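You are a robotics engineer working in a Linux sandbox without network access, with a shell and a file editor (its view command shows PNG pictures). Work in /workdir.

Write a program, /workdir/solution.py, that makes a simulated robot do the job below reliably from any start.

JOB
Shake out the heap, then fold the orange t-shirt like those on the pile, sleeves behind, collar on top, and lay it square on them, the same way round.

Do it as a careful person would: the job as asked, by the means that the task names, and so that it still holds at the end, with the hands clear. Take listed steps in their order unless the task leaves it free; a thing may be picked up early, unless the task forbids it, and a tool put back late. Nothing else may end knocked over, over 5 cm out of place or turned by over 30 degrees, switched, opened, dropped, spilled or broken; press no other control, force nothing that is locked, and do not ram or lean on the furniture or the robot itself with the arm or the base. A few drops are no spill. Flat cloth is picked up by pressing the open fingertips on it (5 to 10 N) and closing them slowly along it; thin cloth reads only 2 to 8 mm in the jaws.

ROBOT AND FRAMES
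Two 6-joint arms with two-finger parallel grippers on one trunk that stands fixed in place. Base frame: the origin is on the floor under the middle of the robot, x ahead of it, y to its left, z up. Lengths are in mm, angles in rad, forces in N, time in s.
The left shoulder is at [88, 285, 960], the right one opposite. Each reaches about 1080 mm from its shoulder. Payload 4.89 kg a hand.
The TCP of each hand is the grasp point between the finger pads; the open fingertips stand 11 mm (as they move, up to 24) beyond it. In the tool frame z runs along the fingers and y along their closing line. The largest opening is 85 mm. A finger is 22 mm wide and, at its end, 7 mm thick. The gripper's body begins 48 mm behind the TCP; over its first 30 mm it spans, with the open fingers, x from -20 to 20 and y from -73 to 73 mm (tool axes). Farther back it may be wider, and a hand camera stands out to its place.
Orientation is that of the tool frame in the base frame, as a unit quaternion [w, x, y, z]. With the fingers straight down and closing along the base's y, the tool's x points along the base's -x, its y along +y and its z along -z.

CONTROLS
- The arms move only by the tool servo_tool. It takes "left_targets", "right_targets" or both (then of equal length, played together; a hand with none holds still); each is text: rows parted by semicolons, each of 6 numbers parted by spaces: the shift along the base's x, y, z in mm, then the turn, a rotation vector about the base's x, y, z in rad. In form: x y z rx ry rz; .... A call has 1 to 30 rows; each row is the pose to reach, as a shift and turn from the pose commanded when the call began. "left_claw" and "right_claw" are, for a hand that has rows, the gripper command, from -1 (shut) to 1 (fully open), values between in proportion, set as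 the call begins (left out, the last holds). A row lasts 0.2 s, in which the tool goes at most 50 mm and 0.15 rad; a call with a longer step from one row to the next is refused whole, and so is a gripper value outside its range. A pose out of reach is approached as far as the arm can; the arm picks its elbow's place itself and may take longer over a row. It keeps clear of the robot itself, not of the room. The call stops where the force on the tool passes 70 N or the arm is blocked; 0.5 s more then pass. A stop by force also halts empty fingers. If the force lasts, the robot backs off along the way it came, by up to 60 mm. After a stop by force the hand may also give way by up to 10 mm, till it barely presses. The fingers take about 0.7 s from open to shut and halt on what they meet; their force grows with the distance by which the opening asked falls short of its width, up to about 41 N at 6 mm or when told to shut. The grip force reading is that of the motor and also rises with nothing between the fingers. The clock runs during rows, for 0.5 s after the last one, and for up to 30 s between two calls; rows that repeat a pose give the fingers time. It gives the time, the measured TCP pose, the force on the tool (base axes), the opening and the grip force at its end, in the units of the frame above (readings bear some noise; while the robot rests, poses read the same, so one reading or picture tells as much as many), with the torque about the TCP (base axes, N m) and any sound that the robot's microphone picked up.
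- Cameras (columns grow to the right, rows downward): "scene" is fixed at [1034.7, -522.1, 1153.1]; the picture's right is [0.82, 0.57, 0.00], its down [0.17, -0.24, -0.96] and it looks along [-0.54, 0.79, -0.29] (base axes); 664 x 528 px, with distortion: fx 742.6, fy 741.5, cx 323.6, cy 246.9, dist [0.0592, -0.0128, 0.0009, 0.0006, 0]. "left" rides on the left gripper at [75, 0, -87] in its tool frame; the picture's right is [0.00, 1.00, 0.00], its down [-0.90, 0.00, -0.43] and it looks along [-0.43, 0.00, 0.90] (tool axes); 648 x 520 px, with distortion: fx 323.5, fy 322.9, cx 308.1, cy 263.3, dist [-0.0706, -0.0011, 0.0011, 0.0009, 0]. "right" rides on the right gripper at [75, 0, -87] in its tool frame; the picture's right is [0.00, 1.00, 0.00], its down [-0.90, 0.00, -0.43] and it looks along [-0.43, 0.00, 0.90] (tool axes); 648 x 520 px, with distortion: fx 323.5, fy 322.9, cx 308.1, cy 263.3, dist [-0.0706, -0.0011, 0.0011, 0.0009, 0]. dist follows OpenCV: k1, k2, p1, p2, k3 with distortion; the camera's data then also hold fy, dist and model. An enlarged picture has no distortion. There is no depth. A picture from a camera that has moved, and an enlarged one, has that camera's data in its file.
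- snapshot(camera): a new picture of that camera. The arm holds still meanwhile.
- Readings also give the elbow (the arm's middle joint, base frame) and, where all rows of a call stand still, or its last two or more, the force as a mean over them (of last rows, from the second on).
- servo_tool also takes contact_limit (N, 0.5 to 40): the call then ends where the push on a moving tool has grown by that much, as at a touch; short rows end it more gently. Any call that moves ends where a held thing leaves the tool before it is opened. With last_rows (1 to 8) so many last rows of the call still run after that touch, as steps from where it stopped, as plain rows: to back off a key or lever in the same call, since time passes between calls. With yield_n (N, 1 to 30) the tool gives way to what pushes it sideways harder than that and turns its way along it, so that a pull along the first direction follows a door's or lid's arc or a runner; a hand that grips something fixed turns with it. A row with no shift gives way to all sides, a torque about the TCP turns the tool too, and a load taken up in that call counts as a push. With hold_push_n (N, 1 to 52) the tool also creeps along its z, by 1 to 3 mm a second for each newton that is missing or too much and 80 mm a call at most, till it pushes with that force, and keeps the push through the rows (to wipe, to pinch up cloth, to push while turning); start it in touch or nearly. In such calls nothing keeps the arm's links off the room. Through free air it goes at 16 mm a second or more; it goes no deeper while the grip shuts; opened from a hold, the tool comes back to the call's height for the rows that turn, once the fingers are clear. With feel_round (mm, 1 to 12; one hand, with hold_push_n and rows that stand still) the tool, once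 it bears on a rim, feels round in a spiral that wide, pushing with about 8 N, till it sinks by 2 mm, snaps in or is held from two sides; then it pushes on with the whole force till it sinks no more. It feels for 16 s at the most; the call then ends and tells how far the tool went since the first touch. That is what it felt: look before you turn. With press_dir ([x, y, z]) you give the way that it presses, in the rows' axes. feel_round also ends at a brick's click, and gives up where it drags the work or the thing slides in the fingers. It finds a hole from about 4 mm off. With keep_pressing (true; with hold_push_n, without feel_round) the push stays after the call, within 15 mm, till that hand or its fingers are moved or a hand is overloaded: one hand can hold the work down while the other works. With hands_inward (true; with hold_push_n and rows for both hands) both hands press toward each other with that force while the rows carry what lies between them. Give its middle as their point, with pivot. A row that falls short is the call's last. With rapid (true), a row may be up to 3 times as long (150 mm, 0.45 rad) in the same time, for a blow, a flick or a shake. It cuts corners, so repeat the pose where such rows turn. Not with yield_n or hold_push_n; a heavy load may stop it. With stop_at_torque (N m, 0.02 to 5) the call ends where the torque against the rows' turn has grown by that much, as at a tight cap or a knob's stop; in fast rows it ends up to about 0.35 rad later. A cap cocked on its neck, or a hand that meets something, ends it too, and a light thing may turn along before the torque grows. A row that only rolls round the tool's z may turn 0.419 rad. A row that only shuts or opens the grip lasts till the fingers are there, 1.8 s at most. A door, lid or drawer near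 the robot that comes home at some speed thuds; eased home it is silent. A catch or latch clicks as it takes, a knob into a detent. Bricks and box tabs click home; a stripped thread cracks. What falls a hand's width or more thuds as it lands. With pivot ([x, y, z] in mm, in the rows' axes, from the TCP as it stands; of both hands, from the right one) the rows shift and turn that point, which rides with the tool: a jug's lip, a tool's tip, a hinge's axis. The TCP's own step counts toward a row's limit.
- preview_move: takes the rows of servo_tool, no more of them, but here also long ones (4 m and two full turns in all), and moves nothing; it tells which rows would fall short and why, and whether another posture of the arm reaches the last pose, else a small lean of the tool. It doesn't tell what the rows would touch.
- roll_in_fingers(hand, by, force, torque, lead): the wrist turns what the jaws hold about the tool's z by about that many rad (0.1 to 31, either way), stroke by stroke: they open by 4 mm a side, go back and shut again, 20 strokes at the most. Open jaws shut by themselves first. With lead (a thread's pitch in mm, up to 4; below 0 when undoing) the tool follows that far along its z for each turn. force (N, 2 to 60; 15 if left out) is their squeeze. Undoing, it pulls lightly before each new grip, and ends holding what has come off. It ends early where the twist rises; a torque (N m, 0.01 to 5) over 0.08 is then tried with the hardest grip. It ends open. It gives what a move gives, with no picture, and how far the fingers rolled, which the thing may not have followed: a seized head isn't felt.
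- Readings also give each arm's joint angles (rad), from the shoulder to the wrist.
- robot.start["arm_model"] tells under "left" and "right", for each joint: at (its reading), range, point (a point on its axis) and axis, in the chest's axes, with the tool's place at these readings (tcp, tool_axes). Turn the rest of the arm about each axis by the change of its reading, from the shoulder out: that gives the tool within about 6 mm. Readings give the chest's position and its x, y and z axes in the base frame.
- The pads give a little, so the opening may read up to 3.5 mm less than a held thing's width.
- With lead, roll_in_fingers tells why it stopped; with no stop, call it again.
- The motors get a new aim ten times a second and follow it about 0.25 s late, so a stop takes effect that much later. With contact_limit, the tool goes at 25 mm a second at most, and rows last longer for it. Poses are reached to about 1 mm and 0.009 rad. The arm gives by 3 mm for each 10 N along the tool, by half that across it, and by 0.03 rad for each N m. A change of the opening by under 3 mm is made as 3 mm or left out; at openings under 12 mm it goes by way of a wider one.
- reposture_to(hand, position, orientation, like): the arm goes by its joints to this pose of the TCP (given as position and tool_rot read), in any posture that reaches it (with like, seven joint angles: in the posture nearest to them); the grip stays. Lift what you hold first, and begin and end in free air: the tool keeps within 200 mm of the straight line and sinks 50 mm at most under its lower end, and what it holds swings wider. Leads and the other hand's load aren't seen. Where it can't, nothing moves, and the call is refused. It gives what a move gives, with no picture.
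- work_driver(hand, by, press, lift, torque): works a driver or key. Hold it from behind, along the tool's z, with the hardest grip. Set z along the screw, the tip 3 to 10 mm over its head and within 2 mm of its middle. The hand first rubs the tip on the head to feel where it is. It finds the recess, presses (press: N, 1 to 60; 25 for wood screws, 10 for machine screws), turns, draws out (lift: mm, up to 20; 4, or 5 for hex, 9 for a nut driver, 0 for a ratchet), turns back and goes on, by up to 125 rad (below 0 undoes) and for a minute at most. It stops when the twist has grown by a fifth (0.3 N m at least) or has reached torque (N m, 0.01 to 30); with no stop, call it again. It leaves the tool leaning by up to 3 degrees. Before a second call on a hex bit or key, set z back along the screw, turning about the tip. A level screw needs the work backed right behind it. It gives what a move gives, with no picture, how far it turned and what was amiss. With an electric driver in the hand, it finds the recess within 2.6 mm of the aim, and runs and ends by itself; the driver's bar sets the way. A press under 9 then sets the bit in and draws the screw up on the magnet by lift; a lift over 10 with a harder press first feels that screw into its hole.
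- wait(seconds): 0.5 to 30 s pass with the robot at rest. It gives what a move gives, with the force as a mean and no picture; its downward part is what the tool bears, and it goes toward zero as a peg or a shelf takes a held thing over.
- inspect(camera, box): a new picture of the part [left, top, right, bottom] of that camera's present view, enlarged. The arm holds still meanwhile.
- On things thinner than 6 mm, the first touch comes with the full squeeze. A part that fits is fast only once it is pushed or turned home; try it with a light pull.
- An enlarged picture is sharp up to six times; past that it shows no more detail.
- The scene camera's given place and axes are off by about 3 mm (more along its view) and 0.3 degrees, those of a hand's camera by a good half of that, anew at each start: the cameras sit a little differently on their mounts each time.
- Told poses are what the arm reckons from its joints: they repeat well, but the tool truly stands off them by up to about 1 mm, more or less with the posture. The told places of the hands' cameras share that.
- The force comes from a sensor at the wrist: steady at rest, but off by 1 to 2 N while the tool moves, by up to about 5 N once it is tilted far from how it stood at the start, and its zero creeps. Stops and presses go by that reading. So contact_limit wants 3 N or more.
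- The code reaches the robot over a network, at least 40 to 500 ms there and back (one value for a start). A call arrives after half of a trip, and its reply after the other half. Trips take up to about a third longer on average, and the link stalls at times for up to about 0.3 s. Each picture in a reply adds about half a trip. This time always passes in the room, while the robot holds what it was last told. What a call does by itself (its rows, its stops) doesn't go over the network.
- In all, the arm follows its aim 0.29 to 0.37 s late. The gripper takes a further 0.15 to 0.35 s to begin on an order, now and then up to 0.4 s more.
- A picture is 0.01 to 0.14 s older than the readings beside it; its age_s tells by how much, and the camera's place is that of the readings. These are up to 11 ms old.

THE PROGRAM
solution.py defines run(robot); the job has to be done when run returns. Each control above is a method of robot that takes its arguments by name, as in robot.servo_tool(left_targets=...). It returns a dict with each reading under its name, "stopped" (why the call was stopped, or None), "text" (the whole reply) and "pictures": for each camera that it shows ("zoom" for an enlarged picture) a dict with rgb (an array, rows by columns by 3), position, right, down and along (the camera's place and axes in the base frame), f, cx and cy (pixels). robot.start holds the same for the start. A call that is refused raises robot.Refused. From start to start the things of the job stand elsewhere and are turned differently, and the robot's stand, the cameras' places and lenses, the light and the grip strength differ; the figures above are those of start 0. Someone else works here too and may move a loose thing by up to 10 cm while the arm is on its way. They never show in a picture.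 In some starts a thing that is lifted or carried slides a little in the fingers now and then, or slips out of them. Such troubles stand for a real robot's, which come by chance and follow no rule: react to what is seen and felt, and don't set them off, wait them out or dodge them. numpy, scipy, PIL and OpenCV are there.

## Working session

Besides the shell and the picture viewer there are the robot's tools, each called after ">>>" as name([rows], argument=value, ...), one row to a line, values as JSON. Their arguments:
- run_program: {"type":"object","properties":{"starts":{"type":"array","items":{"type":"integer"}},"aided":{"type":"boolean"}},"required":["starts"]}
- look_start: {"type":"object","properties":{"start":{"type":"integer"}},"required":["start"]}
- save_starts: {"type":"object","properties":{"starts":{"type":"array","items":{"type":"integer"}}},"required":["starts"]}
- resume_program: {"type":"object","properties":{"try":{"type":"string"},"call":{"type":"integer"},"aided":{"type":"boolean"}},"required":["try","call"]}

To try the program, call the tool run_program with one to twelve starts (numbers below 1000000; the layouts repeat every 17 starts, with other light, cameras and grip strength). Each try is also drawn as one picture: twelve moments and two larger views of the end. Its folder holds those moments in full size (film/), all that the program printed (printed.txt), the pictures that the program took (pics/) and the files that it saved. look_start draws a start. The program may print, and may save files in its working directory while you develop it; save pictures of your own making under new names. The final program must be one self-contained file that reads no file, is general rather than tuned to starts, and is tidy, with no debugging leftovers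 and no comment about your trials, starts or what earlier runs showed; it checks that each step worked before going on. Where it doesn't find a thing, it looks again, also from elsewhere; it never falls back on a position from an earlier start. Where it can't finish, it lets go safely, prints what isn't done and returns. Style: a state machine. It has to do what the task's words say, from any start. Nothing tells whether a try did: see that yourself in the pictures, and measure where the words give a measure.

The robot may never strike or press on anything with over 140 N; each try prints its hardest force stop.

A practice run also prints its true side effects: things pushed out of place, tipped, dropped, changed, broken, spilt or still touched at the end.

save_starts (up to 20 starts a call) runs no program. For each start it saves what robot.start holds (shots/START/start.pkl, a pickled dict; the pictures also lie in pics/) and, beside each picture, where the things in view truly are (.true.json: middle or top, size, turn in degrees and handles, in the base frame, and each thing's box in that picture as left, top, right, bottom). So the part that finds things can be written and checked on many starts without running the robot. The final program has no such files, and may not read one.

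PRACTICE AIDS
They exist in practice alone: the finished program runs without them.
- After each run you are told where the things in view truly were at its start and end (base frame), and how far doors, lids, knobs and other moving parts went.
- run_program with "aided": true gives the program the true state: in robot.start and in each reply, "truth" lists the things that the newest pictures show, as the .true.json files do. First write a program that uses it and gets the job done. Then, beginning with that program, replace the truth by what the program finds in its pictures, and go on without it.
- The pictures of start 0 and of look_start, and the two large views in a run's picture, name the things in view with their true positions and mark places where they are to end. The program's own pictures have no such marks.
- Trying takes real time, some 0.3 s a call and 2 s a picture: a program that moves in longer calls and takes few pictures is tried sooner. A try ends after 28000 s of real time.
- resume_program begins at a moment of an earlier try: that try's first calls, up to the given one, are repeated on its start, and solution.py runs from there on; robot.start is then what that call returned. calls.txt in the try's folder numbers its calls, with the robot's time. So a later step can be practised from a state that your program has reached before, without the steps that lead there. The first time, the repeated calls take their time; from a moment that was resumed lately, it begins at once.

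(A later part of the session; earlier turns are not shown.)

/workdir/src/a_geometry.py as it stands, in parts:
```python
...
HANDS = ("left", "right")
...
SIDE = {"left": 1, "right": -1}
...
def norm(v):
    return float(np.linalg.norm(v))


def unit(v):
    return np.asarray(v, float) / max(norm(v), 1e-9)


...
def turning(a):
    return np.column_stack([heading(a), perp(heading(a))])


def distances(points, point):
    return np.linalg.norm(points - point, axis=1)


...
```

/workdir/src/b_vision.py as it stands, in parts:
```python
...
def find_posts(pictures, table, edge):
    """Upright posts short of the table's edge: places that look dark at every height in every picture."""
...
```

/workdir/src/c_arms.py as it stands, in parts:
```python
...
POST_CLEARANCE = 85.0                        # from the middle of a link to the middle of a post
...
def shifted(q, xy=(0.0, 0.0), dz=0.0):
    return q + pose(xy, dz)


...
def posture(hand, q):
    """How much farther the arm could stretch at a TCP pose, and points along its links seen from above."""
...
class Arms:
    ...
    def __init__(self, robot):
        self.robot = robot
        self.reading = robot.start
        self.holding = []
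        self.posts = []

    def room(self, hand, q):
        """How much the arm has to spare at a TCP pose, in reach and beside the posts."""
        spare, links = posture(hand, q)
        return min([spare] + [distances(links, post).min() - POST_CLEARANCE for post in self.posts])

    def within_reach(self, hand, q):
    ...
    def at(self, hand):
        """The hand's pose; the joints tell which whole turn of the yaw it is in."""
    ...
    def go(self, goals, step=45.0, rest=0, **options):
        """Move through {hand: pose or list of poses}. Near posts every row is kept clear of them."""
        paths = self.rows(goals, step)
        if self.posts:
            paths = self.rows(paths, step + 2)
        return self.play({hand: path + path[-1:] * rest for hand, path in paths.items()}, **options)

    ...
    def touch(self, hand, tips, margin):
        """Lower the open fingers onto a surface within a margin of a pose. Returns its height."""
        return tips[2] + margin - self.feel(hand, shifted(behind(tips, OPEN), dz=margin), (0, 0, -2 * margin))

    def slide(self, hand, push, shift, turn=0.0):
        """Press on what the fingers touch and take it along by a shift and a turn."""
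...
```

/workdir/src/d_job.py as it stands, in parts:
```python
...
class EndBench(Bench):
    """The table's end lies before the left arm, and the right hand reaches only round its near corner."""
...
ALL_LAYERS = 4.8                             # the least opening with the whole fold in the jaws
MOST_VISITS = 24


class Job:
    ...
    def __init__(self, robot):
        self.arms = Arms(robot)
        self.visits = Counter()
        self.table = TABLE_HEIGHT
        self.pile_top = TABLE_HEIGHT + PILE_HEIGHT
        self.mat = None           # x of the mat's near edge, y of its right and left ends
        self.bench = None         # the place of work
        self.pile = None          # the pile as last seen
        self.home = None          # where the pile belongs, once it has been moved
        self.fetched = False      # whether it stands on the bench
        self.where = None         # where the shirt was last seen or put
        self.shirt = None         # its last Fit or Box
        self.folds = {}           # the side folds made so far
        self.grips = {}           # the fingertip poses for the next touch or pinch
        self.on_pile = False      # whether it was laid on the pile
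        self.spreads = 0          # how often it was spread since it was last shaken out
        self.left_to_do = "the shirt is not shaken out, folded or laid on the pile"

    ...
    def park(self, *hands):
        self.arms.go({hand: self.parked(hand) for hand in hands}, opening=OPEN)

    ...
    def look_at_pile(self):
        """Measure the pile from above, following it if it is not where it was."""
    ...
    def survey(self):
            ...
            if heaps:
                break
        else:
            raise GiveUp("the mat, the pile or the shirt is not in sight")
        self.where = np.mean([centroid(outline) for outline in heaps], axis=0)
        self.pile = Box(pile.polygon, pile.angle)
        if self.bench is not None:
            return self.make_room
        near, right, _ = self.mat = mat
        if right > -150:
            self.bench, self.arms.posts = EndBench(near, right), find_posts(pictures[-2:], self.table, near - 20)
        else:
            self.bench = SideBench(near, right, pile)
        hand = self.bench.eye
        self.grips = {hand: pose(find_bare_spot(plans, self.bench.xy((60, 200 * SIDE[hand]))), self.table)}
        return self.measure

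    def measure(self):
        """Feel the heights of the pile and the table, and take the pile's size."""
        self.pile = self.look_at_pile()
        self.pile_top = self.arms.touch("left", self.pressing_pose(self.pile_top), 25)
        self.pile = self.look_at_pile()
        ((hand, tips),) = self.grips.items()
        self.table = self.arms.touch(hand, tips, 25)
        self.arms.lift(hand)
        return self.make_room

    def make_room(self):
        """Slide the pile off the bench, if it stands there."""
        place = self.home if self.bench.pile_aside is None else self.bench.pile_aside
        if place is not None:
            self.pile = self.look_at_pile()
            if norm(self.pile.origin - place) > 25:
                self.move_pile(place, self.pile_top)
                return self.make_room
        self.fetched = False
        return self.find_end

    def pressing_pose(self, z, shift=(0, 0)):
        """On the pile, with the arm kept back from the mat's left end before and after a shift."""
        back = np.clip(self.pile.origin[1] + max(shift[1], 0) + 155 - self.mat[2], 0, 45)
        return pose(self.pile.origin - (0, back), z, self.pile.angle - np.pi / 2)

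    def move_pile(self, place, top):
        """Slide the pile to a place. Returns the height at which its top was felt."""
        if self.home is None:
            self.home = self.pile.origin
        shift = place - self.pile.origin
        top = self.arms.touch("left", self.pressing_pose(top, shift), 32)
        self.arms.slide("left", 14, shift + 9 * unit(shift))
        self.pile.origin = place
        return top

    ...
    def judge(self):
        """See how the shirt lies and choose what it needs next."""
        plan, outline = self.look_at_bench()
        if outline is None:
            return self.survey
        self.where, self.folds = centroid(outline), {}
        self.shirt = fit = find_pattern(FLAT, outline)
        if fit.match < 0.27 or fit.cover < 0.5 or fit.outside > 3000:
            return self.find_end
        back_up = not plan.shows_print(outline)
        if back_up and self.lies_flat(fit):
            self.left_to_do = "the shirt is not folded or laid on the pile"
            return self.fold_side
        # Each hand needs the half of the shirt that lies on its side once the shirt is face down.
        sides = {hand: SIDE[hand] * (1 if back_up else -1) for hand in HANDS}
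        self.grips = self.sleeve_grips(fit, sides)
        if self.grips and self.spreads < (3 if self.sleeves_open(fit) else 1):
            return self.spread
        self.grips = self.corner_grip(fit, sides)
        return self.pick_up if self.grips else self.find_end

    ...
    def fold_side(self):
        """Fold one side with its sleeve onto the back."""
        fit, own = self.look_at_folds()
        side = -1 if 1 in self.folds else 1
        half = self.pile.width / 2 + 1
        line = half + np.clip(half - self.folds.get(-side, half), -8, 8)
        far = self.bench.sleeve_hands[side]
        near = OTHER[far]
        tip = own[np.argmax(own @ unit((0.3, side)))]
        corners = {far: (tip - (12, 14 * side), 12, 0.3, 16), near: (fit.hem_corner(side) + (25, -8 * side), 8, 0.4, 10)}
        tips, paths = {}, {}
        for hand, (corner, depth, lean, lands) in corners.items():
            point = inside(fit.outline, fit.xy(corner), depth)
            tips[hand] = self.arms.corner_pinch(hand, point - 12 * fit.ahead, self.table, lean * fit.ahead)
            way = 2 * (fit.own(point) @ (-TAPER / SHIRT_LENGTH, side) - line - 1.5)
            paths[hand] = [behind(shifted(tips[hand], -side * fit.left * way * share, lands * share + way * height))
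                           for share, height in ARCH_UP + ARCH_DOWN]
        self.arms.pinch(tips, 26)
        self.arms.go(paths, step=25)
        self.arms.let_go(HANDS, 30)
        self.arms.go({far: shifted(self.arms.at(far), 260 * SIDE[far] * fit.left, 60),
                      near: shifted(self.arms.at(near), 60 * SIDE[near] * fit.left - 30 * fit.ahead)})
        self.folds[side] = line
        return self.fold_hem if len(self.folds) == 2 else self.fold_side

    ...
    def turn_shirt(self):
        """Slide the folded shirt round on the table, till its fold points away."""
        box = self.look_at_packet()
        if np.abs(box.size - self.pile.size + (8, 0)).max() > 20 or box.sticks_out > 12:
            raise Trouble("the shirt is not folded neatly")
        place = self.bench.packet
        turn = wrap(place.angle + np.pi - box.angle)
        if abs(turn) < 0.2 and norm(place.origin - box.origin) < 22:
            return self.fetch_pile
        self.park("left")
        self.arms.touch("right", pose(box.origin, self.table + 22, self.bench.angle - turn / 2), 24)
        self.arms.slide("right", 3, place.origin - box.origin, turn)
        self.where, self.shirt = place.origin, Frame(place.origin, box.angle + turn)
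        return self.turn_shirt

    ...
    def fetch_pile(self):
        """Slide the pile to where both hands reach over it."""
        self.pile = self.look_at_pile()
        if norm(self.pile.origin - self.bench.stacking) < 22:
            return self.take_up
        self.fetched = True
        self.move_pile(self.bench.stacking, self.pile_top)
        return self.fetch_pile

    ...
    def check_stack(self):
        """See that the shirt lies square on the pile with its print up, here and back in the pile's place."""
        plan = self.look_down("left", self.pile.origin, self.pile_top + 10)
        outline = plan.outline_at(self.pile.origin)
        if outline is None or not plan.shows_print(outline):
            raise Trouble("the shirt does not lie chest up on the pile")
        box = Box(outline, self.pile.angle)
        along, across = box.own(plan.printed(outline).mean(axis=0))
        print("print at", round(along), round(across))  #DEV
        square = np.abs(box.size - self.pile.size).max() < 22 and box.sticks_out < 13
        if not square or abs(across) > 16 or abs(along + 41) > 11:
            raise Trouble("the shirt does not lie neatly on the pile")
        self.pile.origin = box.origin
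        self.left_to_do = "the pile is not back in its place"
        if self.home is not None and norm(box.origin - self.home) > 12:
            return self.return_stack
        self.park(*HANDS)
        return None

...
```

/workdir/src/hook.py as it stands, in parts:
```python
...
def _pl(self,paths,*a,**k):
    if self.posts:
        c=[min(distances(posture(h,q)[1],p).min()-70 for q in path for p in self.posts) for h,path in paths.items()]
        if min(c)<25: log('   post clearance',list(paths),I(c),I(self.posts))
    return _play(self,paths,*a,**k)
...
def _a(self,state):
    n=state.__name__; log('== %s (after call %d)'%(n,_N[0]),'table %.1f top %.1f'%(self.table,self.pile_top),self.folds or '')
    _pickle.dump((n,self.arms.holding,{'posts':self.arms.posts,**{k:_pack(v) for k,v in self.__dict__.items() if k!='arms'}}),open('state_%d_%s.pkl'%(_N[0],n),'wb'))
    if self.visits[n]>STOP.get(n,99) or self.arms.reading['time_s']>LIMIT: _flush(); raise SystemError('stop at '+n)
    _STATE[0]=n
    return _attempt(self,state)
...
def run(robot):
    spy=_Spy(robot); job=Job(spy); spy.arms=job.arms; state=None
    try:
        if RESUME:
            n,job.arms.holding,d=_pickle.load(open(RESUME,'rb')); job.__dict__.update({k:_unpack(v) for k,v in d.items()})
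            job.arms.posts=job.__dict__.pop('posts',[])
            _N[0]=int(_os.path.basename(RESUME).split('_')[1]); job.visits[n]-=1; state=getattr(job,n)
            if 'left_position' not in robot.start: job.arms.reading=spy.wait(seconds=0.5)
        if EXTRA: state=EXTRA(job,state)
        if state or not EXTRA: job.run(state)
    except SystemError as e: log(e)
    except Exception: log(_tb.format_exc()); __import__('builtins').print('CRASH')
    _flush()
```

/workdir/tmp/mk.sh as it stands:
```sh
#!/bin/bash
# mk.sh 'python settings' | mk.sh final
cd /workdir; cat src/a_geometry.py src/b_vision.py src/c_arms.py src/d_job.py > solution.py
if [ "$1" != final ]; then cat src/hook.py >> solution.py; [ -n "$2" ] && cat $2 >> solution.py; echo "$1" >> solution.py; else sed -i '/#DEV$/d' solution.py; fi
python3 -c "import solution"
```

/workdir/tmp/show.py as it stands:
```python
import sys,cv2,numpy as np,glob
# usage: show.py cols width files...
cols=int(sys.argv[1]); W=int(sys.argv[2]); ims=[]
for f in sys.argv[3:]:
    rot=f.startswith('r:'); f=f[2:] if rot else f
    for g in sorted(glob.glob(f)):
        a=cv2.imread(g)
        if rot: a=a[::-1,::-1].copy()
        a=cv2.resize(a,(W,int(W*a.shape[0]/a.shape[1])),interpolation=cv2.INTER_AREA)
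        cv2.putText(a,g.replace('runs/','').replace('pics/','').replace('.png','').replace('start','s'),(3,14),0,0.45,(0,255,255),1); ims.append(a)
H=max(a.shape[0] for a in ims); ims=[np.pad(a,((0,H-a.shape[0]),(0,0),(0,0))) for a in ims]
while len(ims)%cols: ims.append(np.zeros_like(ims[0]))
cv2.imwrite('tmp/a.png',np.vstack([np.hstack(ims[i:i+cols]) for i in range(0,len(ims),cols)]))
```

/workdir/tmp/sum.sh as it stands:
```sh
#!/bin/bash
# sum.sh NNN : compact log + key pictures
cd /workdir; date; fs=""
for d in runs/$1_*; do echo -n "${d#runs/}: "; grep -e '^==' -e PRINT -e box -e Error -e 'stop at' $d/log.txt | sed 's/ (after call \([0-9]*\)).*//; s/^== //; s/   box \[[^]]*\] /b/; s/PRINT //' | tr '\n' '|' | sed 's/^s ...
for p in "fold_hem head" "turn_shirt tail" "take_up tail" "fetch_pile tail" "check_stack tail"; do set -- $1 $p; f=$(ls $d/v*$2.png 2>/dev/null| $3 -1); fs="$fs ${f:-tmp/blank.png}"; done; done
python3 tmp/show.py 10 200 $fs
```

View /workdir/tmp/a.png

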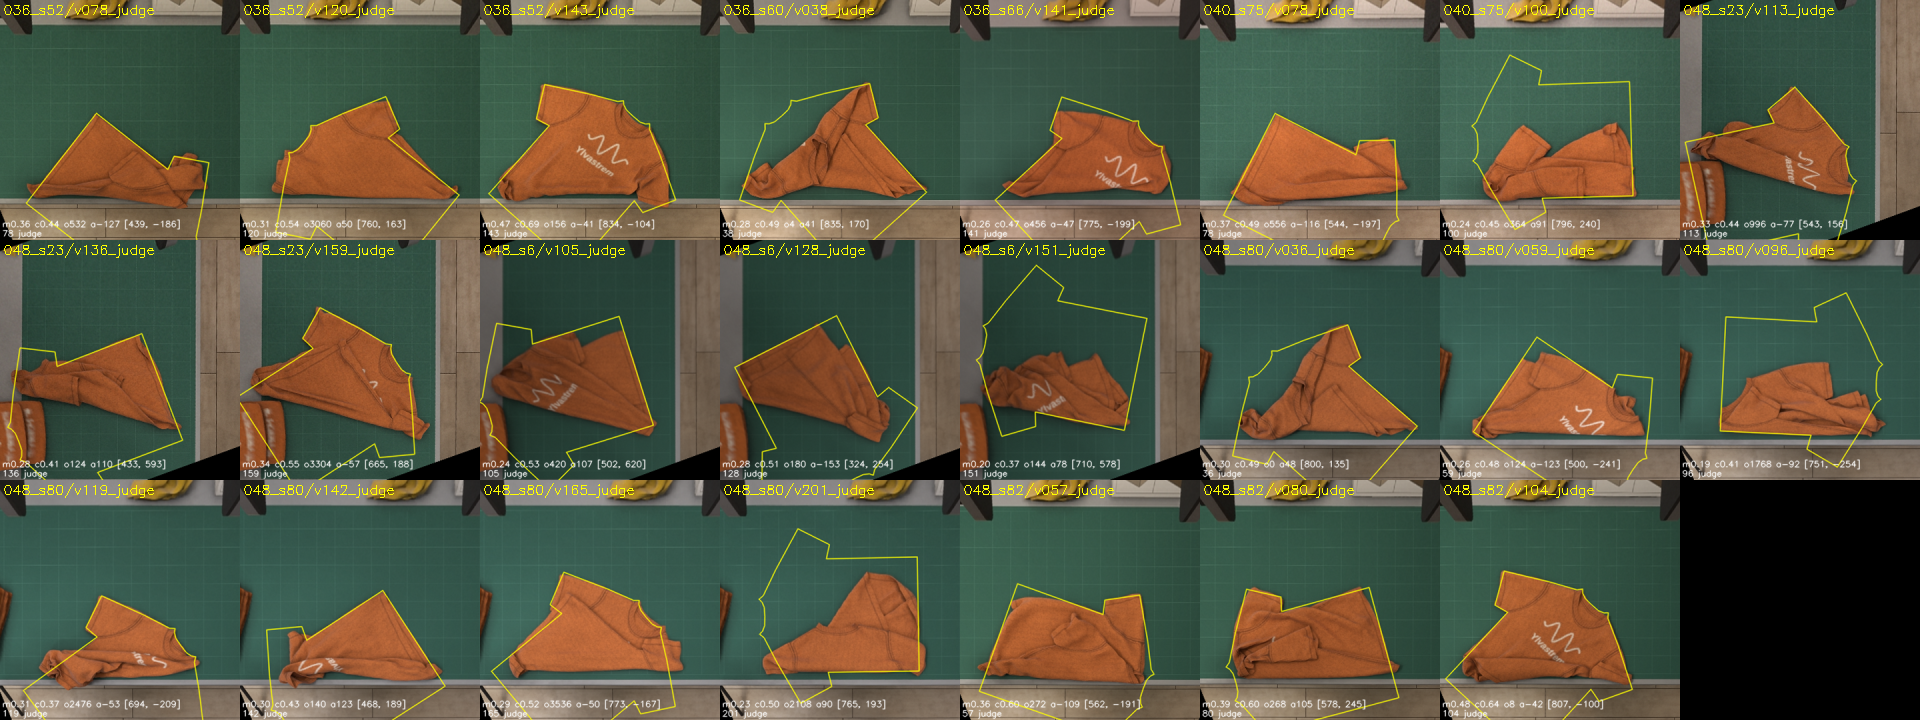

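```bash
cd /workdir && python3 - <<'E'
p='src/d_job.py'; s=open(p).read()
def rep(a,b):
    global s
    assert s.count(a)==1,(s.count(a),a); s=s.replace(a,b)
rep("fit.match < 0.27 or fit.cover < 0.5 or fit.outside > 3000","fit.match < 0.25 or fit.cover < 0.4 or fit.outside > 4000")
rep('''        self.arms.go({far: shifted(self.arms.at(far), 260 * SIDE[far] * fit.left, 60),
                      near: shifted(self.arms.at(near), 60 * SIDE[near] * fit.left - 30 * fit.ahead)})
''','''        self.park(*HANDS)
''')
rep('''        near, right, _ = self.mat = mat
        if right > -150:
            self.bench, self.arms.posts = EndBench(near, right), find_posts(pictures[-2:], self.table, near - 20)
''','''        near, right, left = self.mat = mat
        if right > -150:
            self.bench = EndBench(near, right)
            self.arms.posts, self.arms.leftmost = find_posts(pictures[-2:], self.table, near - 20), left + 130
''')
rep('''        self.pile = self.look_at_pile()
        ((hand, tips),) = self.grips.items()
''','''        self.pile = self.look_at_pile()
        self.size = self.pile.size
        ((hand, tips),) = self.grips.items()
''')
rep('''        if place is not None:
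            self.pile = self.look_at_pile()
            if norm(self.pile.origin - place) > 25:
                self.move_pile(place, self.pile_top)
                return self.make_room
        self.fetched = False
        return self.find_end
''','''        if place is not None and not self.bring_pile(place):
            return self.make_room
        self.fetched = False
        return self.find_end

    def bring_pile(self, place):
        """Whether the pile stands square at a place. If it does not, one step is taken toward that."""
        self.pile = self.look_at_pile()
        lag = (self.pile.size - self.size) @ np.abs(self.slid @ turning(self.pile.angle))
        if lag > 15:
            self.pile.origin += self.slid * lag / 2
            self.arms.touch("left", self.pressing_pose(self.pile_top), 32)
            self.arms.slide("left", LIGHT_PRESS, -lag * self.slid)
        elif norm(self.pile.origin - place) > 22:
            self.move_pile(place, self.pile_top)
        else:
            return True
        return False
''')
rep('''        self.arms.slide("left", 14, shift + 9 * unit(shift))
''','''        self.slid = unit(shift)
        self.arms.slide("left", FIRM_PRESS, shift + 10 * self.slid)
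''')
rep('''self.arms.slide("right", 3, place''','''self.arms.slide("right", LIGHT_PRESS, place''')
rep('''        self.pile = self.look_at_pile()
        if norm(self.pile.origin - self.bench.stacking) < 22:
            return self.take_up
        self.fetched = True
        self.move_pile(self.bench.stacking, self.pile_top)
        return self.fetch_pile
''','''        self.fetched = True
        return self.take_up if self.bring_pile(self.bench.stacking) else self.fetch_pile
''')
rep('''MOST_VISITS = 24
''','''LIGHT_PRESS, FIRM_PRESS = 3.0, 22.0          # N that slide one shirt alone, and the whole pile
MOST_VISITS = 24
''')
rep('''        self.home = None  ''','''        self.size = None          # the length and width of its shirts
        self.slid = np.zeros(2)   # the way it was last slid
        self.home = None  ''')
open(p,'w').write(s)
p='src/c_arms.py'; s=open(p).read()
rep('''        self.posts = []
''','''        self.posts = []           # upright things to keep the links off
        self.leftmost = np.inf    # the y beyond which a wall may stand
''')
rep('''in reach and beside the posts."""
        spare, links = posture(hand, q)
        return min([spare] + [distances(links, post).min() - POST_CLEARANCE for post in self.posts])
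''','''in reach and beside the wall and the posts."""
        spare, links = posture(hand, q)
        return min(spare, self.leftmost - links[:, 1].max(),
                   *(distances(links, post).min() - POST_CLEARANCE for post in self.posts))
''')
open(p,'w').write(s)
p='src/hook.py'; s=open(p).read()
rep("{'posts':self.arms.posts,","{'leftmost':self.arms.leftmost,'posts':self.arms.posts,")
rep("job.arms.posts=job.__dict__.pop('posts',[])","job.arms.posts=job.__dict__.pop('posts',[]); job.arms.leftmost=job.__dict__.pop('leftmost',704 if job.arms.posts else np.inf)\n            if job.size is None: job.size=job.pile.size")
rep("if min(c)<25:","if min(c)<15:")
open(p,'w').write(s)
E
grep -n "pile.size\|pile.length\|pile.width" src/d_job.py; ls runs/048_start3/state_*; tmp/mk.sh "STOP={'recover':1,'judge':7}; LIMIT=700"
```

```text
237:        self.size = self.pile.size
254:        lag = (self.pile.size - self.size) @ np.abs(self.slid @ turning(self.pile.angle))
462:        half = self.pile.width / 2 + 1
506:        short = np.clip(2 * self.pile.length + hem + 12, 14, 22)
513:        self.where = collar - away * self.pile.length / 2
548:        if np.abs(box.size - self.pile.size + (8, 0)).max() > 20 or box.sticks_out > 12:
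590:        beyond, turn = pile.length / 2 + 35, wrap(pile.angle - away)
599:                                for t in np.linspace(1.45, 0, 8)), over_pile(32 - pile.length / 2, 18)), step=25)
612:        square = np.abs(box.size - self.pile.size).max() < 22 and box.sticks_out < 13
runs/048_start3/state_0_survey.pkl
runs/048_start3/state_15_make_room.pkl
runs/048_start3/state_23_make_room.pkl
runs/048_start3/state_25_find_end.pkl
runs/048_start3/state_27_pick_up.pkl
runs/048_start3/state_31_shake_out.pkl
runs/048_start3/state_35_draw_out.pkl
runs/048_start3/state_46_judge.pkl
runs/048_start3/state_48_spread.pkl
runs/048_start3/state_58_judge.pkl
runs/048_start3/state_60_fold_side.pkl
runs/048_start3/state_69_fold_side.pkl
runs/048_start3/state_6_measure.pkl
runs/048_start3/state_78_recover.pkl
runs/048_start3/state_80_recover.pkl
```

```bash
cd /workdir && tmp/mk.sh "STOP={'recover':0,'judge':5}; LIMIT=480"
```

```text
(no output)
```

>>> run_program(starts=[3,6,20,23,37,40])

```text
start 3: the program ran to its end; ended at 324 s after 125 calls; force stops 0; side effects: none; picture: runs/050_start3/film.png
truly, at the start (base frame, mm): orange t-shirt middle [828.0, 271.0, 762.0], its own corners (two of the hem, then the upper outer ends) [[822.0, 192.0, 731.0], [824.0, 265.0, 731.0], [933.0, 306.0, 731.0], [744.0, 228.0, 731.0]], the middle of its top edge [863.0, 351.0, 735.0], 21% lying open; folded orange t-shirt middle [552.0, 276.0, 761.0], turned 0.0 degrees; folded orange t-shirt middle [561.0, 286.0, 740.0], turned -2.0 degrees
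truly, at the end (base frame, mm): orange t-shirt middle [510.0, 298.0, 785.0], its own corners (two of the hem, then the upper outer ends) [[409.0, 400.0, 762.0], [581.0, 398.0, 775.0], [461.0, 324.0, 789.0], [508.0, 332.0, 781.0]], the middle of its top edge [520.0, 410.0, 773.0], 28% lying open; folded orange t-shirt middle [512.0, 301.0, 761.0], turned 1.0 degrees; folded orange t-shirt middle [519.0, 312.0, 740.0], turned -1.0 degrees

start 6: the program ran to its end; ended at 215 s after 80 calls; force stops 0; side effects: merch pile was pushed out of place; picture: runs/050_start6/film.png
truly, at the start (base frame, mm): orange t-shirt middle [834.0, 276.0, 762.0], its own corners (two of the hem, then the upper outer ends) [[848.0, 198.0, 731.0], [832.0, 269.0, 731.0], [927.0, 336.0, 731.0], [764.0, 213.0, 731.0]], the middle of its top edge [848.0, 362.0, 735.0], 21% lying open; folded orange t-shirt middle [527.0, 359.0, 761.0], turned 10.0 degrees; folded orange t-shirt middle [527.0, 373.0, 740.0], turned 7.0 degrees
truly, at the end (base frame, mm): orange t-shirt middle [671.0, 359.0, 739.0], its own corners (two of the hem, then the upper outer ends) [[480.0, 248.0, 750.0], [479.0, 282.0, 753.0], [779.0, 377.0, 752.0], [729.0, 390.0, 751.0]], the middle of its top edge [855.0, 433.0, 732.0], 46% lying open

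start 20: the program ran to its end; ended at 330 s after 133 calls; force stops 0; side effects: none; picture: runs/050_start20/film.png
truly, at the start (base frame, mm): orange t-shirt middle [828.0, 271.0, 762.0], its own corners (two of the hem, then the upper outer ends) [[822.0, 192.0, 731.0], [824.0, 265.0, 731.0], [933.0, 306.0, 731.0], [744.0, 228.0, 731.0]], the middle of its top edge [863.0, 351.0, 735.0], 21% lying open; folded orange t-shirt middle [552.0, 276.0, 761.0], turned 0.0 degrees; folded orange t-shirt middle [561.0, 286.0, 740.0], turned -2.0 degrees
truly, at the end (base frame, mm): orange t-shirt middle [553.0, 265.0, 784.0], its own corners (two of the hem, then the upper outer ends) [[488.0, 366.0, 781.0], [595.0, 365.0, 778.0], [532.0, 286.0, 780.0], [570.0, 264.0, 778.0]], the middle of its top edge [547.0, 380.0, 773.0], 27% lying open; folded orange t-shirt middle [556.0, 270.0, 761.0], turned 2.0 degrees; folded orange t-shirt middle [562.0, 282.0, 740.0], turned -1.0 degrees

start 23: the program ran to its end; ended at 318 s after 125 calls; force stops 0; side effects: merch pile was pushed out of place; picture: runs/050_start23/film.png
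truly, at the start (base frame, mm): orange t-shirt middle [834.0, 276.0, 762.0], its own corners (two of the hem, then the upper outer ends) [[848.0, 198.0, 731.0], [832.0, 269.0, 731.0], [927.0, 336.0, 731.0], [764.0, 213.0, 731.0]], the middle of its top edge [848.0, 362.0, 735.0], 21% lying open; folded orange t-shirt middle [527.0, 359.0, 761.0], turned 10.0 degrees; folded orange t-shirt middle [527.0, 373.0, 740.0], turned 7.0 degrees
truly, at the end (base frame, mm): orange t-shirt middle [520.0, 291.0, 786.0], its own corners (two of the hem, then the upper outer ends) [[450.0, 379.0, 775.0], [550.0, 384.0, 779.0], [488.0, 300.0, 786.0], [545.0, 318.0, 780.0]], the middle of its top edge [506.0, 401.0, 759.0], 26% lying open; folded orange t-shirt middle [517.0, 280.0, 761.0], turned 9.0 degrees; folded orange t-shirt middle [517.0, 294.0, 740.0], turned 6.0 degrees

start 37: the program ran to its end; ended at 330 s after 132 calls; force stops 0; side effects: none; picture: runs/050_start37/film.png
truly, at the start (base frame, mm): orange t-shirt middle [828.0, 271.0, 762.0], its own corners (two of the hem, then the upper outer ends) [[822.0, 192.0, 731.0], [824.0, 265.0, 731.0], [933.0, 306.0, 731.0], [744.0, 228.0, 731.0]], the middle of its top edge [863.0, 351.0, 735.0], 21% lying open; folded orange t-shirt middle [552.0, 276.0, 761.0], turned 0.0 degrees; folded orange t-shirt middle [561.0, 286.0, 740.0], turned -2.0 degrees
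truly, at the end (base frame, mm): orange t-shirt middle [556.0, 270.0, 786.0], its own corners (two of the hem, then the upper outer ends) [[467.0, 371.0, 775.0], [591.0, 360.0, 776.0], [519.0, 311.0, 785.0], [542.0, 284.0, 784.0]], the middle of its top edge [565.0, 379.0, 773.0], 27% lying open; folded orange t-shirt middle [557.0, 273.0, 761.0], turned 3.0 degrees; folded orange t-shirt middle [563.0, 285.0, 740.0], turned 0.0 degrees

start 40: the program ran to its end; ended at 320 s after 132 calls; force stops 0; side effects: none; picture: runs/050_start40/film.png
truly, at the start (base frame, mm): orange t-shirt middle [834.0, 276.0, 762.0], its own corners (two of the hem, then the upper outer ends) [[848.0, 198.0, 731.0], [832.0, 269.0, 731.0], [927.0, 336.0, 731.0], [764.0, 213.0, 731.0]], the middle of its top edge [848.0, 362.0, 735.0], 21% lying open; folded orange t-shirt middle [527.0, 359.0, 761.0], turned 10.0 degrees; folded orange t-shirt middle [527.0, 373.0, 740.0], turned 7.0 degrees
truly, at the end (base frame, mm): orange t-shirt middle [530.0, 353.0, 785.0], its own corners (two of the hem, then the upper outer ends) [[424.0, 429.0, 768.0], [562.0, 451.0, 773.0], [490.0, 375.0, 786.0], [534.0, 362.0, 776.0]], the middle of its top edge [535.0, 468.0, 772.0], 29% lying open; folded orange t-shirt middle [531.0, 351.0, 761.0], turned 9.0 degrees; folded orange t-shirt middle [532.0, 364.0, 740.0], turned 6.0 degrees
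```

```bash
cd /workdir && tmp/sum.sh 050; grep -H -e leant -e clearance runs/050_*/log.txt | cut -c1-150 | head -20
```

```text
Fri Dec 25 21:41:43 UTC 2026
050_start20: survey|b[219, 178] a90.1 out0|measure|b[220, 178] a90.5 out4|b[220, 180] a90.5 out2|make_room|b[221, 178] a90.5 out4|make_room|b[222, 180] a90.2 out4|find_end|PSDJ|S|fold_side|fold_side|fold_hem|collar 412 [[416.0, 90.0], [412.0, -80.0]]|turn_shirt|b[211, 171] a26.1 out4|turn_shirt|b[210, 171] a161.6 out4|fetch_pile|b[222, 180] a90.3 out4|fetch_pile|b[221, 179] a90.5 out3|take_up|b[211, 172] a161.4 out4|stack|check_stack|b[224, 184] a94.1 out7|print at -45 -1|return_stack|check_stack|b[224, 183] a94.8 out6|print at -45 -4|Done: the shirt lies folded on the pile.|t330
050_start23: survey|b[219, 178] a99.6 out0|measure|b[220, 179] a99.3 out4|b[223, 180] a99.6 out4|make_room|b[223, 180] a99.6 out4|make_room|b[223, 181] a99.3 out4|find_end|PSDJ|S|fold_side|fold_side|fold_hem|collar 413 [[427.0, 86.0], [420.0, -69.0]]|turn_shirt|b[210, 164] a27.9 out4|turn_shirt|b[213, 165] a158.3 out4|fetch_pile|b[223, 180] a99.3 out5|fetch_pile|b[222, 181] a99.5 out37|take_up|b[208, 165] a158.1 out3|stack|check_stack|b[230, 178] a99.8 out4|print at -22 2|check_stack: the shirt does not lie neatly on the pile|recover|stop at recover|t318
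050_start3: survey|b[219, 178] a90.0 out0|measure|b[219, 178] a90.4 out4|b[221, 180] a90.3 out2|make_room|b[221, 179] a90.4 out5|make_room|b[221, 178] a90.1 out4|find_end|PSDJ|S|fold_side|fold_side|fold_hem|collar 411 [[416.0, 78.0], [413.0, -78.0]]|turn_shirt|b[219, 165] a31.6 out2|turn_shirt|b[219, 166] a155.3 out3|fetch_pile|b[221, 178] a90.0 out4|fetch_pile|b[220, 178] a90.4 out4|take_up|b[219, 166] a155.3 out2|stack|check_stack|b[224, 190] a90.7 out13|print at -47 -1|check_stack: the shirt does not lie neatly on the pile|recover|stop at recover|t324
050_start37: survey|b[219, 178] a90.2 out0|measure|b[219, 177] a90.6 out4|b[220, 178] a90.4 out4|make_room|b[220, 176] a90.5 out4|make_room|b[219, 178] a90.4 out3|find_end|PSDJ|S|fold_side|fold_side|fold_hem|collar 413 [[413.0, 77.0], [409.0, -78.0]]|turn_shirt|b[217, 170] a27.4 out1|turn_shirt|b[217, 169] a162.5 out3|fetch_pile|b[219, 178] a90.3 out2|fetch_pile|b[219, 178] a90.5 out3|take_up|b[217, 169] a162.6 out3|stack|check_stack|b[215, 178] a93.3 out7|print at -38 -8|return_stack|check_stack|b[217, 178] a93.5 out8|print at -39 -10|Done: the shirt lies folded on the pile.|t330
050_start40: survey|b[219, 178] a99.0 out0|measure|b[221, 179] a99.8 out4|b[221, 179] a99.6 out4|make_room|b[221, 180] a100.0 out4|make_room|b[221, 180] a99.6 out4|find_end|PSDJ|S|fold_side|fold_side|fold_hem|collar 412 [[417.0, 84.0], [414.0, -90.0]]|turn_shirt|b[216, 179] a28.1 out4|turn_shirt|b[216, 179] a159.5 out3|fetch_pile|b[221, 179] a99.7 out5|fetch_pile|b[221, 179] a99.8 out4|take_up|b[215, 179] a159.4 out3|stack|check_stack|b[225, 197] a99.0 out10|print at -42 -13|return_stack|check_stack|b[228, 196] a99.0 out11|print at -40 -14|Done: the shirt lies folded on the pile.|t320
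050_start6: survey|b[219, 178] a99.5 out0|measure|b[221, 178] a100.0 out4|b[220, 179] a99.9 out4|make_room|b[220, 179] a100.0 out3|make_room|b[220, 179] a99.7 out3|find_end|PSDJ|S|fold_side|fold_side|fold_hem|fold_hem: the shirt is not folded neatly|recover|stop at recover|t214
runs/050_start20/log.txt:   post clearance ['left', 'right'] [89, 7] [[280, 148]]
runs/050_start37/log.txt:   post clearance ['left', 'right'] [84, 9] [[280, 151]]
```

View /workdir/tmp/a.png

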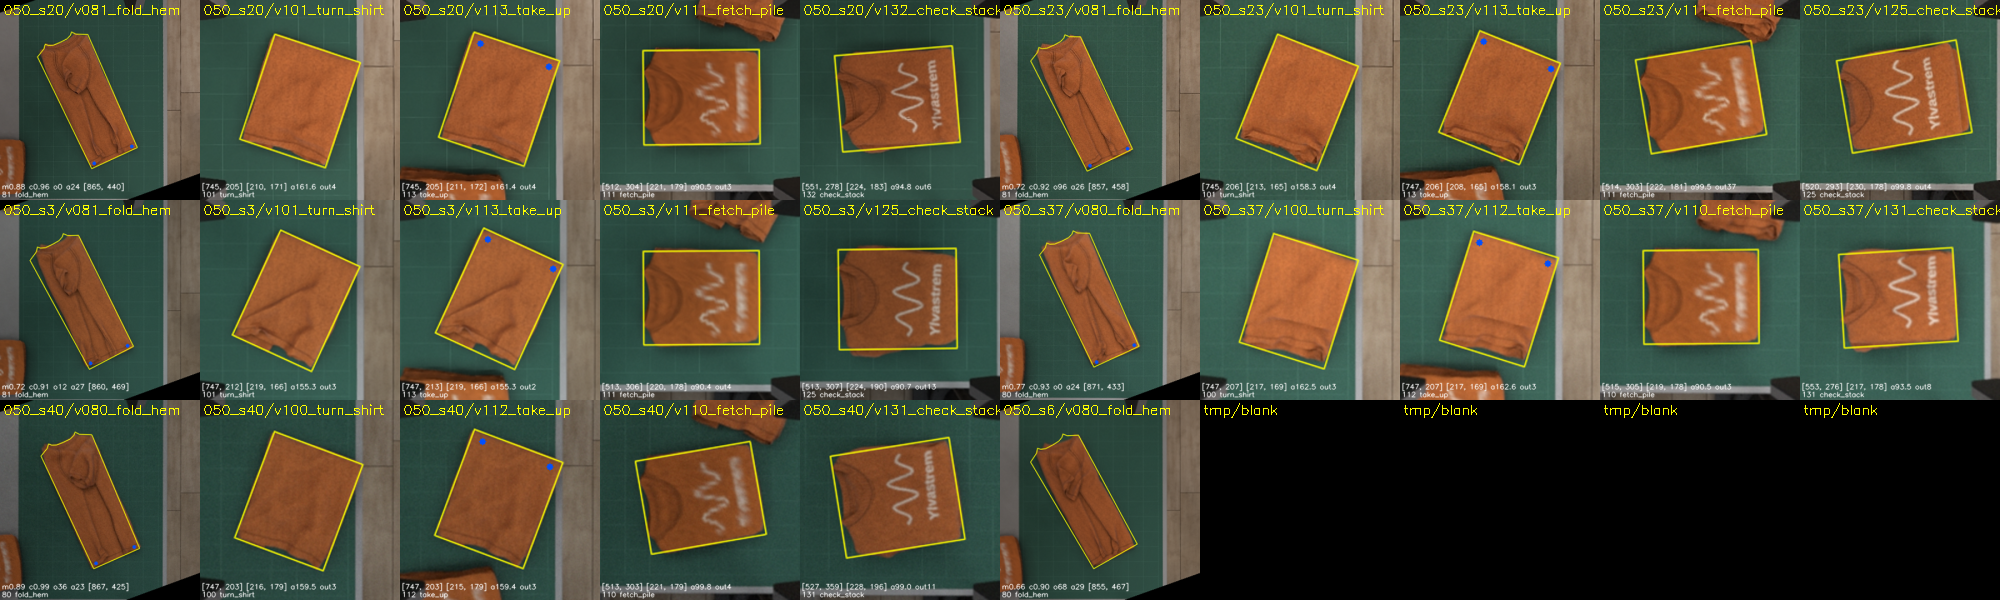

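```bash
cd /workdir && for s in 3 6 20 23 37 40; do echo "# $s"; sed -n '/== fold_side/,/== turn_shirt/p' runs/050_start$s/log.txt | grep -e '^==' -e fit -e 'w[1-9]\.[0-9] R' | sed 's/np.float64//g; s/\(\.[0-9]\)[0-9]\{4,\}/\1/g' | cut -c1-140 | head -12; done; python3 tmp/show.py 6 330 $(for s in 6 3 23 37; do ls runs/050_start$s/v*fold_side.png;  ls runs/050_start$s/v*fold_hem.png | head -1; done)
```

```text
# 3
== fold_side (after call 61) table 730.2 top 771.5 
   fit m0.75 c0.96 o448 a24 [872, 449]
66 r539 t169  L[650, 599, 758] y0.43 l0.30 F[0, -1, 7] w3.1 R[436, 398, 758] y0.42 l0.42 F[1, -3, 8] w2.1
67 r565 t174  L[766, 344, 766] y0.43 l0.30 F[0, 0, 0] w3.1 R[484, 305, 761] y0.43 l0.28 F[1, 0, 4] w2.1
== fold_side (after call 70) table 730.2 top 771.5 {1: (89.9)}
   fit m0.89 c0.98 o0 a25 [869, 449]
75 r626 t194  L[835, 192, 759] y-0.87 l0.53 F[1, 1, 7] w2.9 R[550, 139, 758] y0.43 l0.40 F[2, 0, 8] w3.1
76 r651 t199  L[727, 426, 765] y-0.86 l0.49 F[1, 1, 4] w2.9 R[502, 250, 761] y0.44 l0.33 F[2, -2, 3] w2.9
== fold_hem (after call 79) table 730.2 top 771.5 {1: 89.7, -1: (90.1)}
   fit m0.72 c0.91 o12 a27 [860, 469]
84 r708 t216  L[455, 337, 758] y-1.12 l0.01 F[1, -1, 8] w2.9 R[514, 216, 758] y2.02 l0.01 F[1, 0, 8] w3.9
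85 r721 t218  L[413, 317, 951] y-1.12 l0.01 F[0, 0, -1] w2.9 R[472, 195, 950] y2.01 l0.00 F[0, 0, 0] w3.6
# 6
== fold_side (after call 60) table 730.1 top 771.5 
   fit m0.70 c0.96 o716 a23 [876, 440]
65 r519 t173  L[665, 595, 758] y0.40 l0.30 F[0, 0, 6] w1.6 R[436, 405, 758] y0.45 l0.41 F[-1, -1, 6] w2.7
66 r549 t178  L[772, 346, 765] y0.41 l0.30 F[0, 0, 0] w1.6 R[485, 301, 760] y0.45 l0.28 F[0, 1, 3] w2.7
== fold_side (after call 69) table 730.1 top 771.5 {1: (90.5)}
   fit m0.79 c0.96 o368 a23 [867, 439]
74 r614 t199  L[811, 176, 758] y-0.92 l0.55 F[2, 2, 7] w3.2 R[543, 135, 758] y0.42 l0.40 F[-2, 2, 8] w2.7
75 r641 t204  L[708, 412, 764] y-0.92 l0.50 F[1, 2, 4] w3.2 R[496, 252, 762] y0.41 l0.30 F[0, -1, 5] w2.7
== fold_hem (after call 78) table 730.1 top 771.5 {1: 90.3, -1: (90.7)}
   fit m0.66 c0.90 o68 a29 [855, 467]
== recover (after call 80) table 730.1 top 771.5 {1: 90.3, -1: (90.7)}
# 20
== fold_side (after call 61) table 729.8 top 770.8 
   fit m0.76 c0.97 o544 a22 [874, 438]
66 r517 t160  L[662, 593, 757] y0.40 l0.30 F[0, -1, 8] w2.1 R[435, 405, 758] y0.45 l0.41 F[0, -1, 6] w2.1
67 r538 t164  L[766, 344, 765] y0.39 l0.30 F[-1, 1, 0] w2.1 R[484, 303, 761] y0.45 l0.29 F[0, 1, 5] w2.1
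== fold_side (after call 70) table 729.8 top 770.8 {1: (90.8)}
   fit m0.89 c0.97 o0 a22 [871, 432]
75 r578 t180  L[826, 177, 758] y-0.89 l0.54 F[-2, 0, 6] w2.1 R[538, 135, 758] y0.39 l0.40 F[-2, 1, 8] w2.4
76 r601 t184  L[730, 410, 764] y-0.89 l0.50 F[0, -1, 1] w2.1 R[496, 244, 761] y0.40 l0.32 F[1, 0, 5] w2.4
== fold_hem (after call 79) table 729.8 top 770.8 {1: 88.5, -1: (93.2)}
   fit m0.88 c0.96 o0 a24 [865, 440]
84 r660 t202  L[453, 322, 758] y-1.14 l0.00 F[0, 0, 8] w3.1 R[510, 199, 758] y2.00 l0.01 F[0, 0, 8] w3.1
85 r674 t204  L[413, 305, 950] y-1.14 l0.00 F[0, 0, -1] w3.1 R[471, 180, 950] y2.00 l0.01 F[0, 0, 0] w3.1
# 23
== fold_side (after call 61) table 729.1 top 770.1 
   fit m0.75 c0.97 o1012 a22 [869, 438]
66 r515 t163  L[653, 597, 756] y0.40 l0.31 F[0, 0, 7] w2.3 R[434, 404, 758] y0.49 l0.43 F[0, -2, 9] w2.0
67 r543 t168  L[762, 339, 765] y0.41 l0.29 F[0, 0, 0] w2.3 R[480, 306, 761] y0.50 l0.29 F[0, 1, 6] w2.0
== fold_side (after call 70) table 729.1 top 770.1 {1: (91.2)}
   fit m0.91 c0.98 o4 a22 [867, 437]
75 r607 t189  L[824, 179, 756] y-0.94 l0.55 F[-1, -1, 9] w2.0 R[536, 136, 758] y0.40 l0.41 F[0, -1, 7] w5.6
76 r634 t194  L[722, 421, 763] y-0.93 l0.53 F[0, -2, 6] w2.0 R[491, 253, 761] y0.40 l0.29 F[1, -2, 5] w3.2
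== fold_hem (after call 79) table 729.1 top 770.1 {1: 91.4, -1: (91.1)}
   fit m0.72 c0.92 o96 a26 [857, 458]
84 r693 t211  L[448, 334, 757] y-1.14 l0.01 F[0, 0, 6] w2.9 R[504, 210, 758] y1.99 l0.01 F[0, 2, 6] w3.6
85 r706 t214  L[411, 318, 951] y-1.15 l0.00 F[0, 0, 0] w2.9 R[466, 193, 949] y1.99 l0.00 F[0, 0, 0] w3.6
# 37
== fold_side (after call 60) table 729.6 top 770.2 
   fit m0.82 c0.98 o992 a21 [879, 424]
65 r482 t160  L[681, 591, 756] y0.38 l0.30 F[-1, -1, 7] w2.2 R[438, 406, 758] y0.43 l0.42 F[-1, -1, 7] w2.2
66 r504 t165  L[784, 332, 764] y0.38 l0.30 F[-1, -1, 0] w2.2 R[490, 290, 760] y0.43 l0.28 F[-1, 1, 4] w2.2
== fold_side (after call 69) table 729.6 top 770.2 {1: (89.9)}
   fit m0.82 c0.95 o36 a21 [879, 417]
74 r549 t182  L[830, 170, 757] y-0.96 l0.59 F[-1, 0, 7] w1.9 R[538, 128, 758] y0.37 l0.40 F[-2, 0, 7] w2.2
75 r573 t186  L[742, 390, 762] y-0.97 l0.55 F[-1, -4, 4] w1.9 R[499, 228, 760] y0.39 l0.39 F[0, 0, 4] w2.2
== fold_hem (after call 78) table 729.6 top 770.2 {1: 85.8, -1: (94.0)}
   fit m0.77 c0.93 o0 a24 [871, 433]
83 r631 t204  L[459, 314, 757] y-1.14 l0.00 F[1, 1, 7] w3.7 R[516, 190, 757] y1.99 l0.01 F[1, 1, 7] w4.4
84 r647 t206  L[418, 294, 950] y-1.15 l0.01 F[0, 0, -1] w3.3 R[474, 170, 949] y1.99 l0.01 F[0, 0, 0] w4.4
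# 40
== fold_side (after call 60) table 730.0 top 770.6 
   fit m0.83 c0.98 o604 a23 [871, 433]
65 r460 t151  L[658, 588, 758] y0.41 l0.30 F[-1, 0, 7] w2.4 R[431, 401, 759] y0.50 l0.43 F[-1, -1, 8] w1.9
66 r480 t155  L[767, 339, 766] y0.41 l0.30 F[0, 0, 2] w2.4 R[483, 291, 761] y0.50 l0.31 F[-2, 1, 6] w1.9
== fold_side (after call 69) table 730.0 top 770.6 {1: (90.8)}
   fit m0.82 c0.95 o24 a22 [870, 425]
74 r531 t172  L[829, 174, 758] y-0.96 l0.56 F[0, 1, 6] w1.9 R[536, 129, 758] y0.40 l0.40 F[-2, 1, 7] w2.4
75 r553 t177  L[734, 398, 764] y-0.96 l0.54 F[1, -1, 1] w1.9 R[497, 226, 761] y0.40 l0.39 F[-1, 0, 4] w2.4
== fold_hem (after call 78) table 730.0 top 770.6 {1: 86.8, -1: (94.7)}
   fit m0.89 c0.99 o36 a23 [867, 425]
83 r606 t194  L[455, 312, 758] y-1.15 l0.00 F[1, 0, 6] w3.6 R[511, 188, 758] y1.99 l0.00 F[1, 2, 7] w3.6
84 r622 t196  L[418, 297, 952] y-1.16 l0.00 F[0, 0, 0] w3.6 R[474, 171, 949] y1.98 l0.01 F[0, 1, 0] w3.6
```

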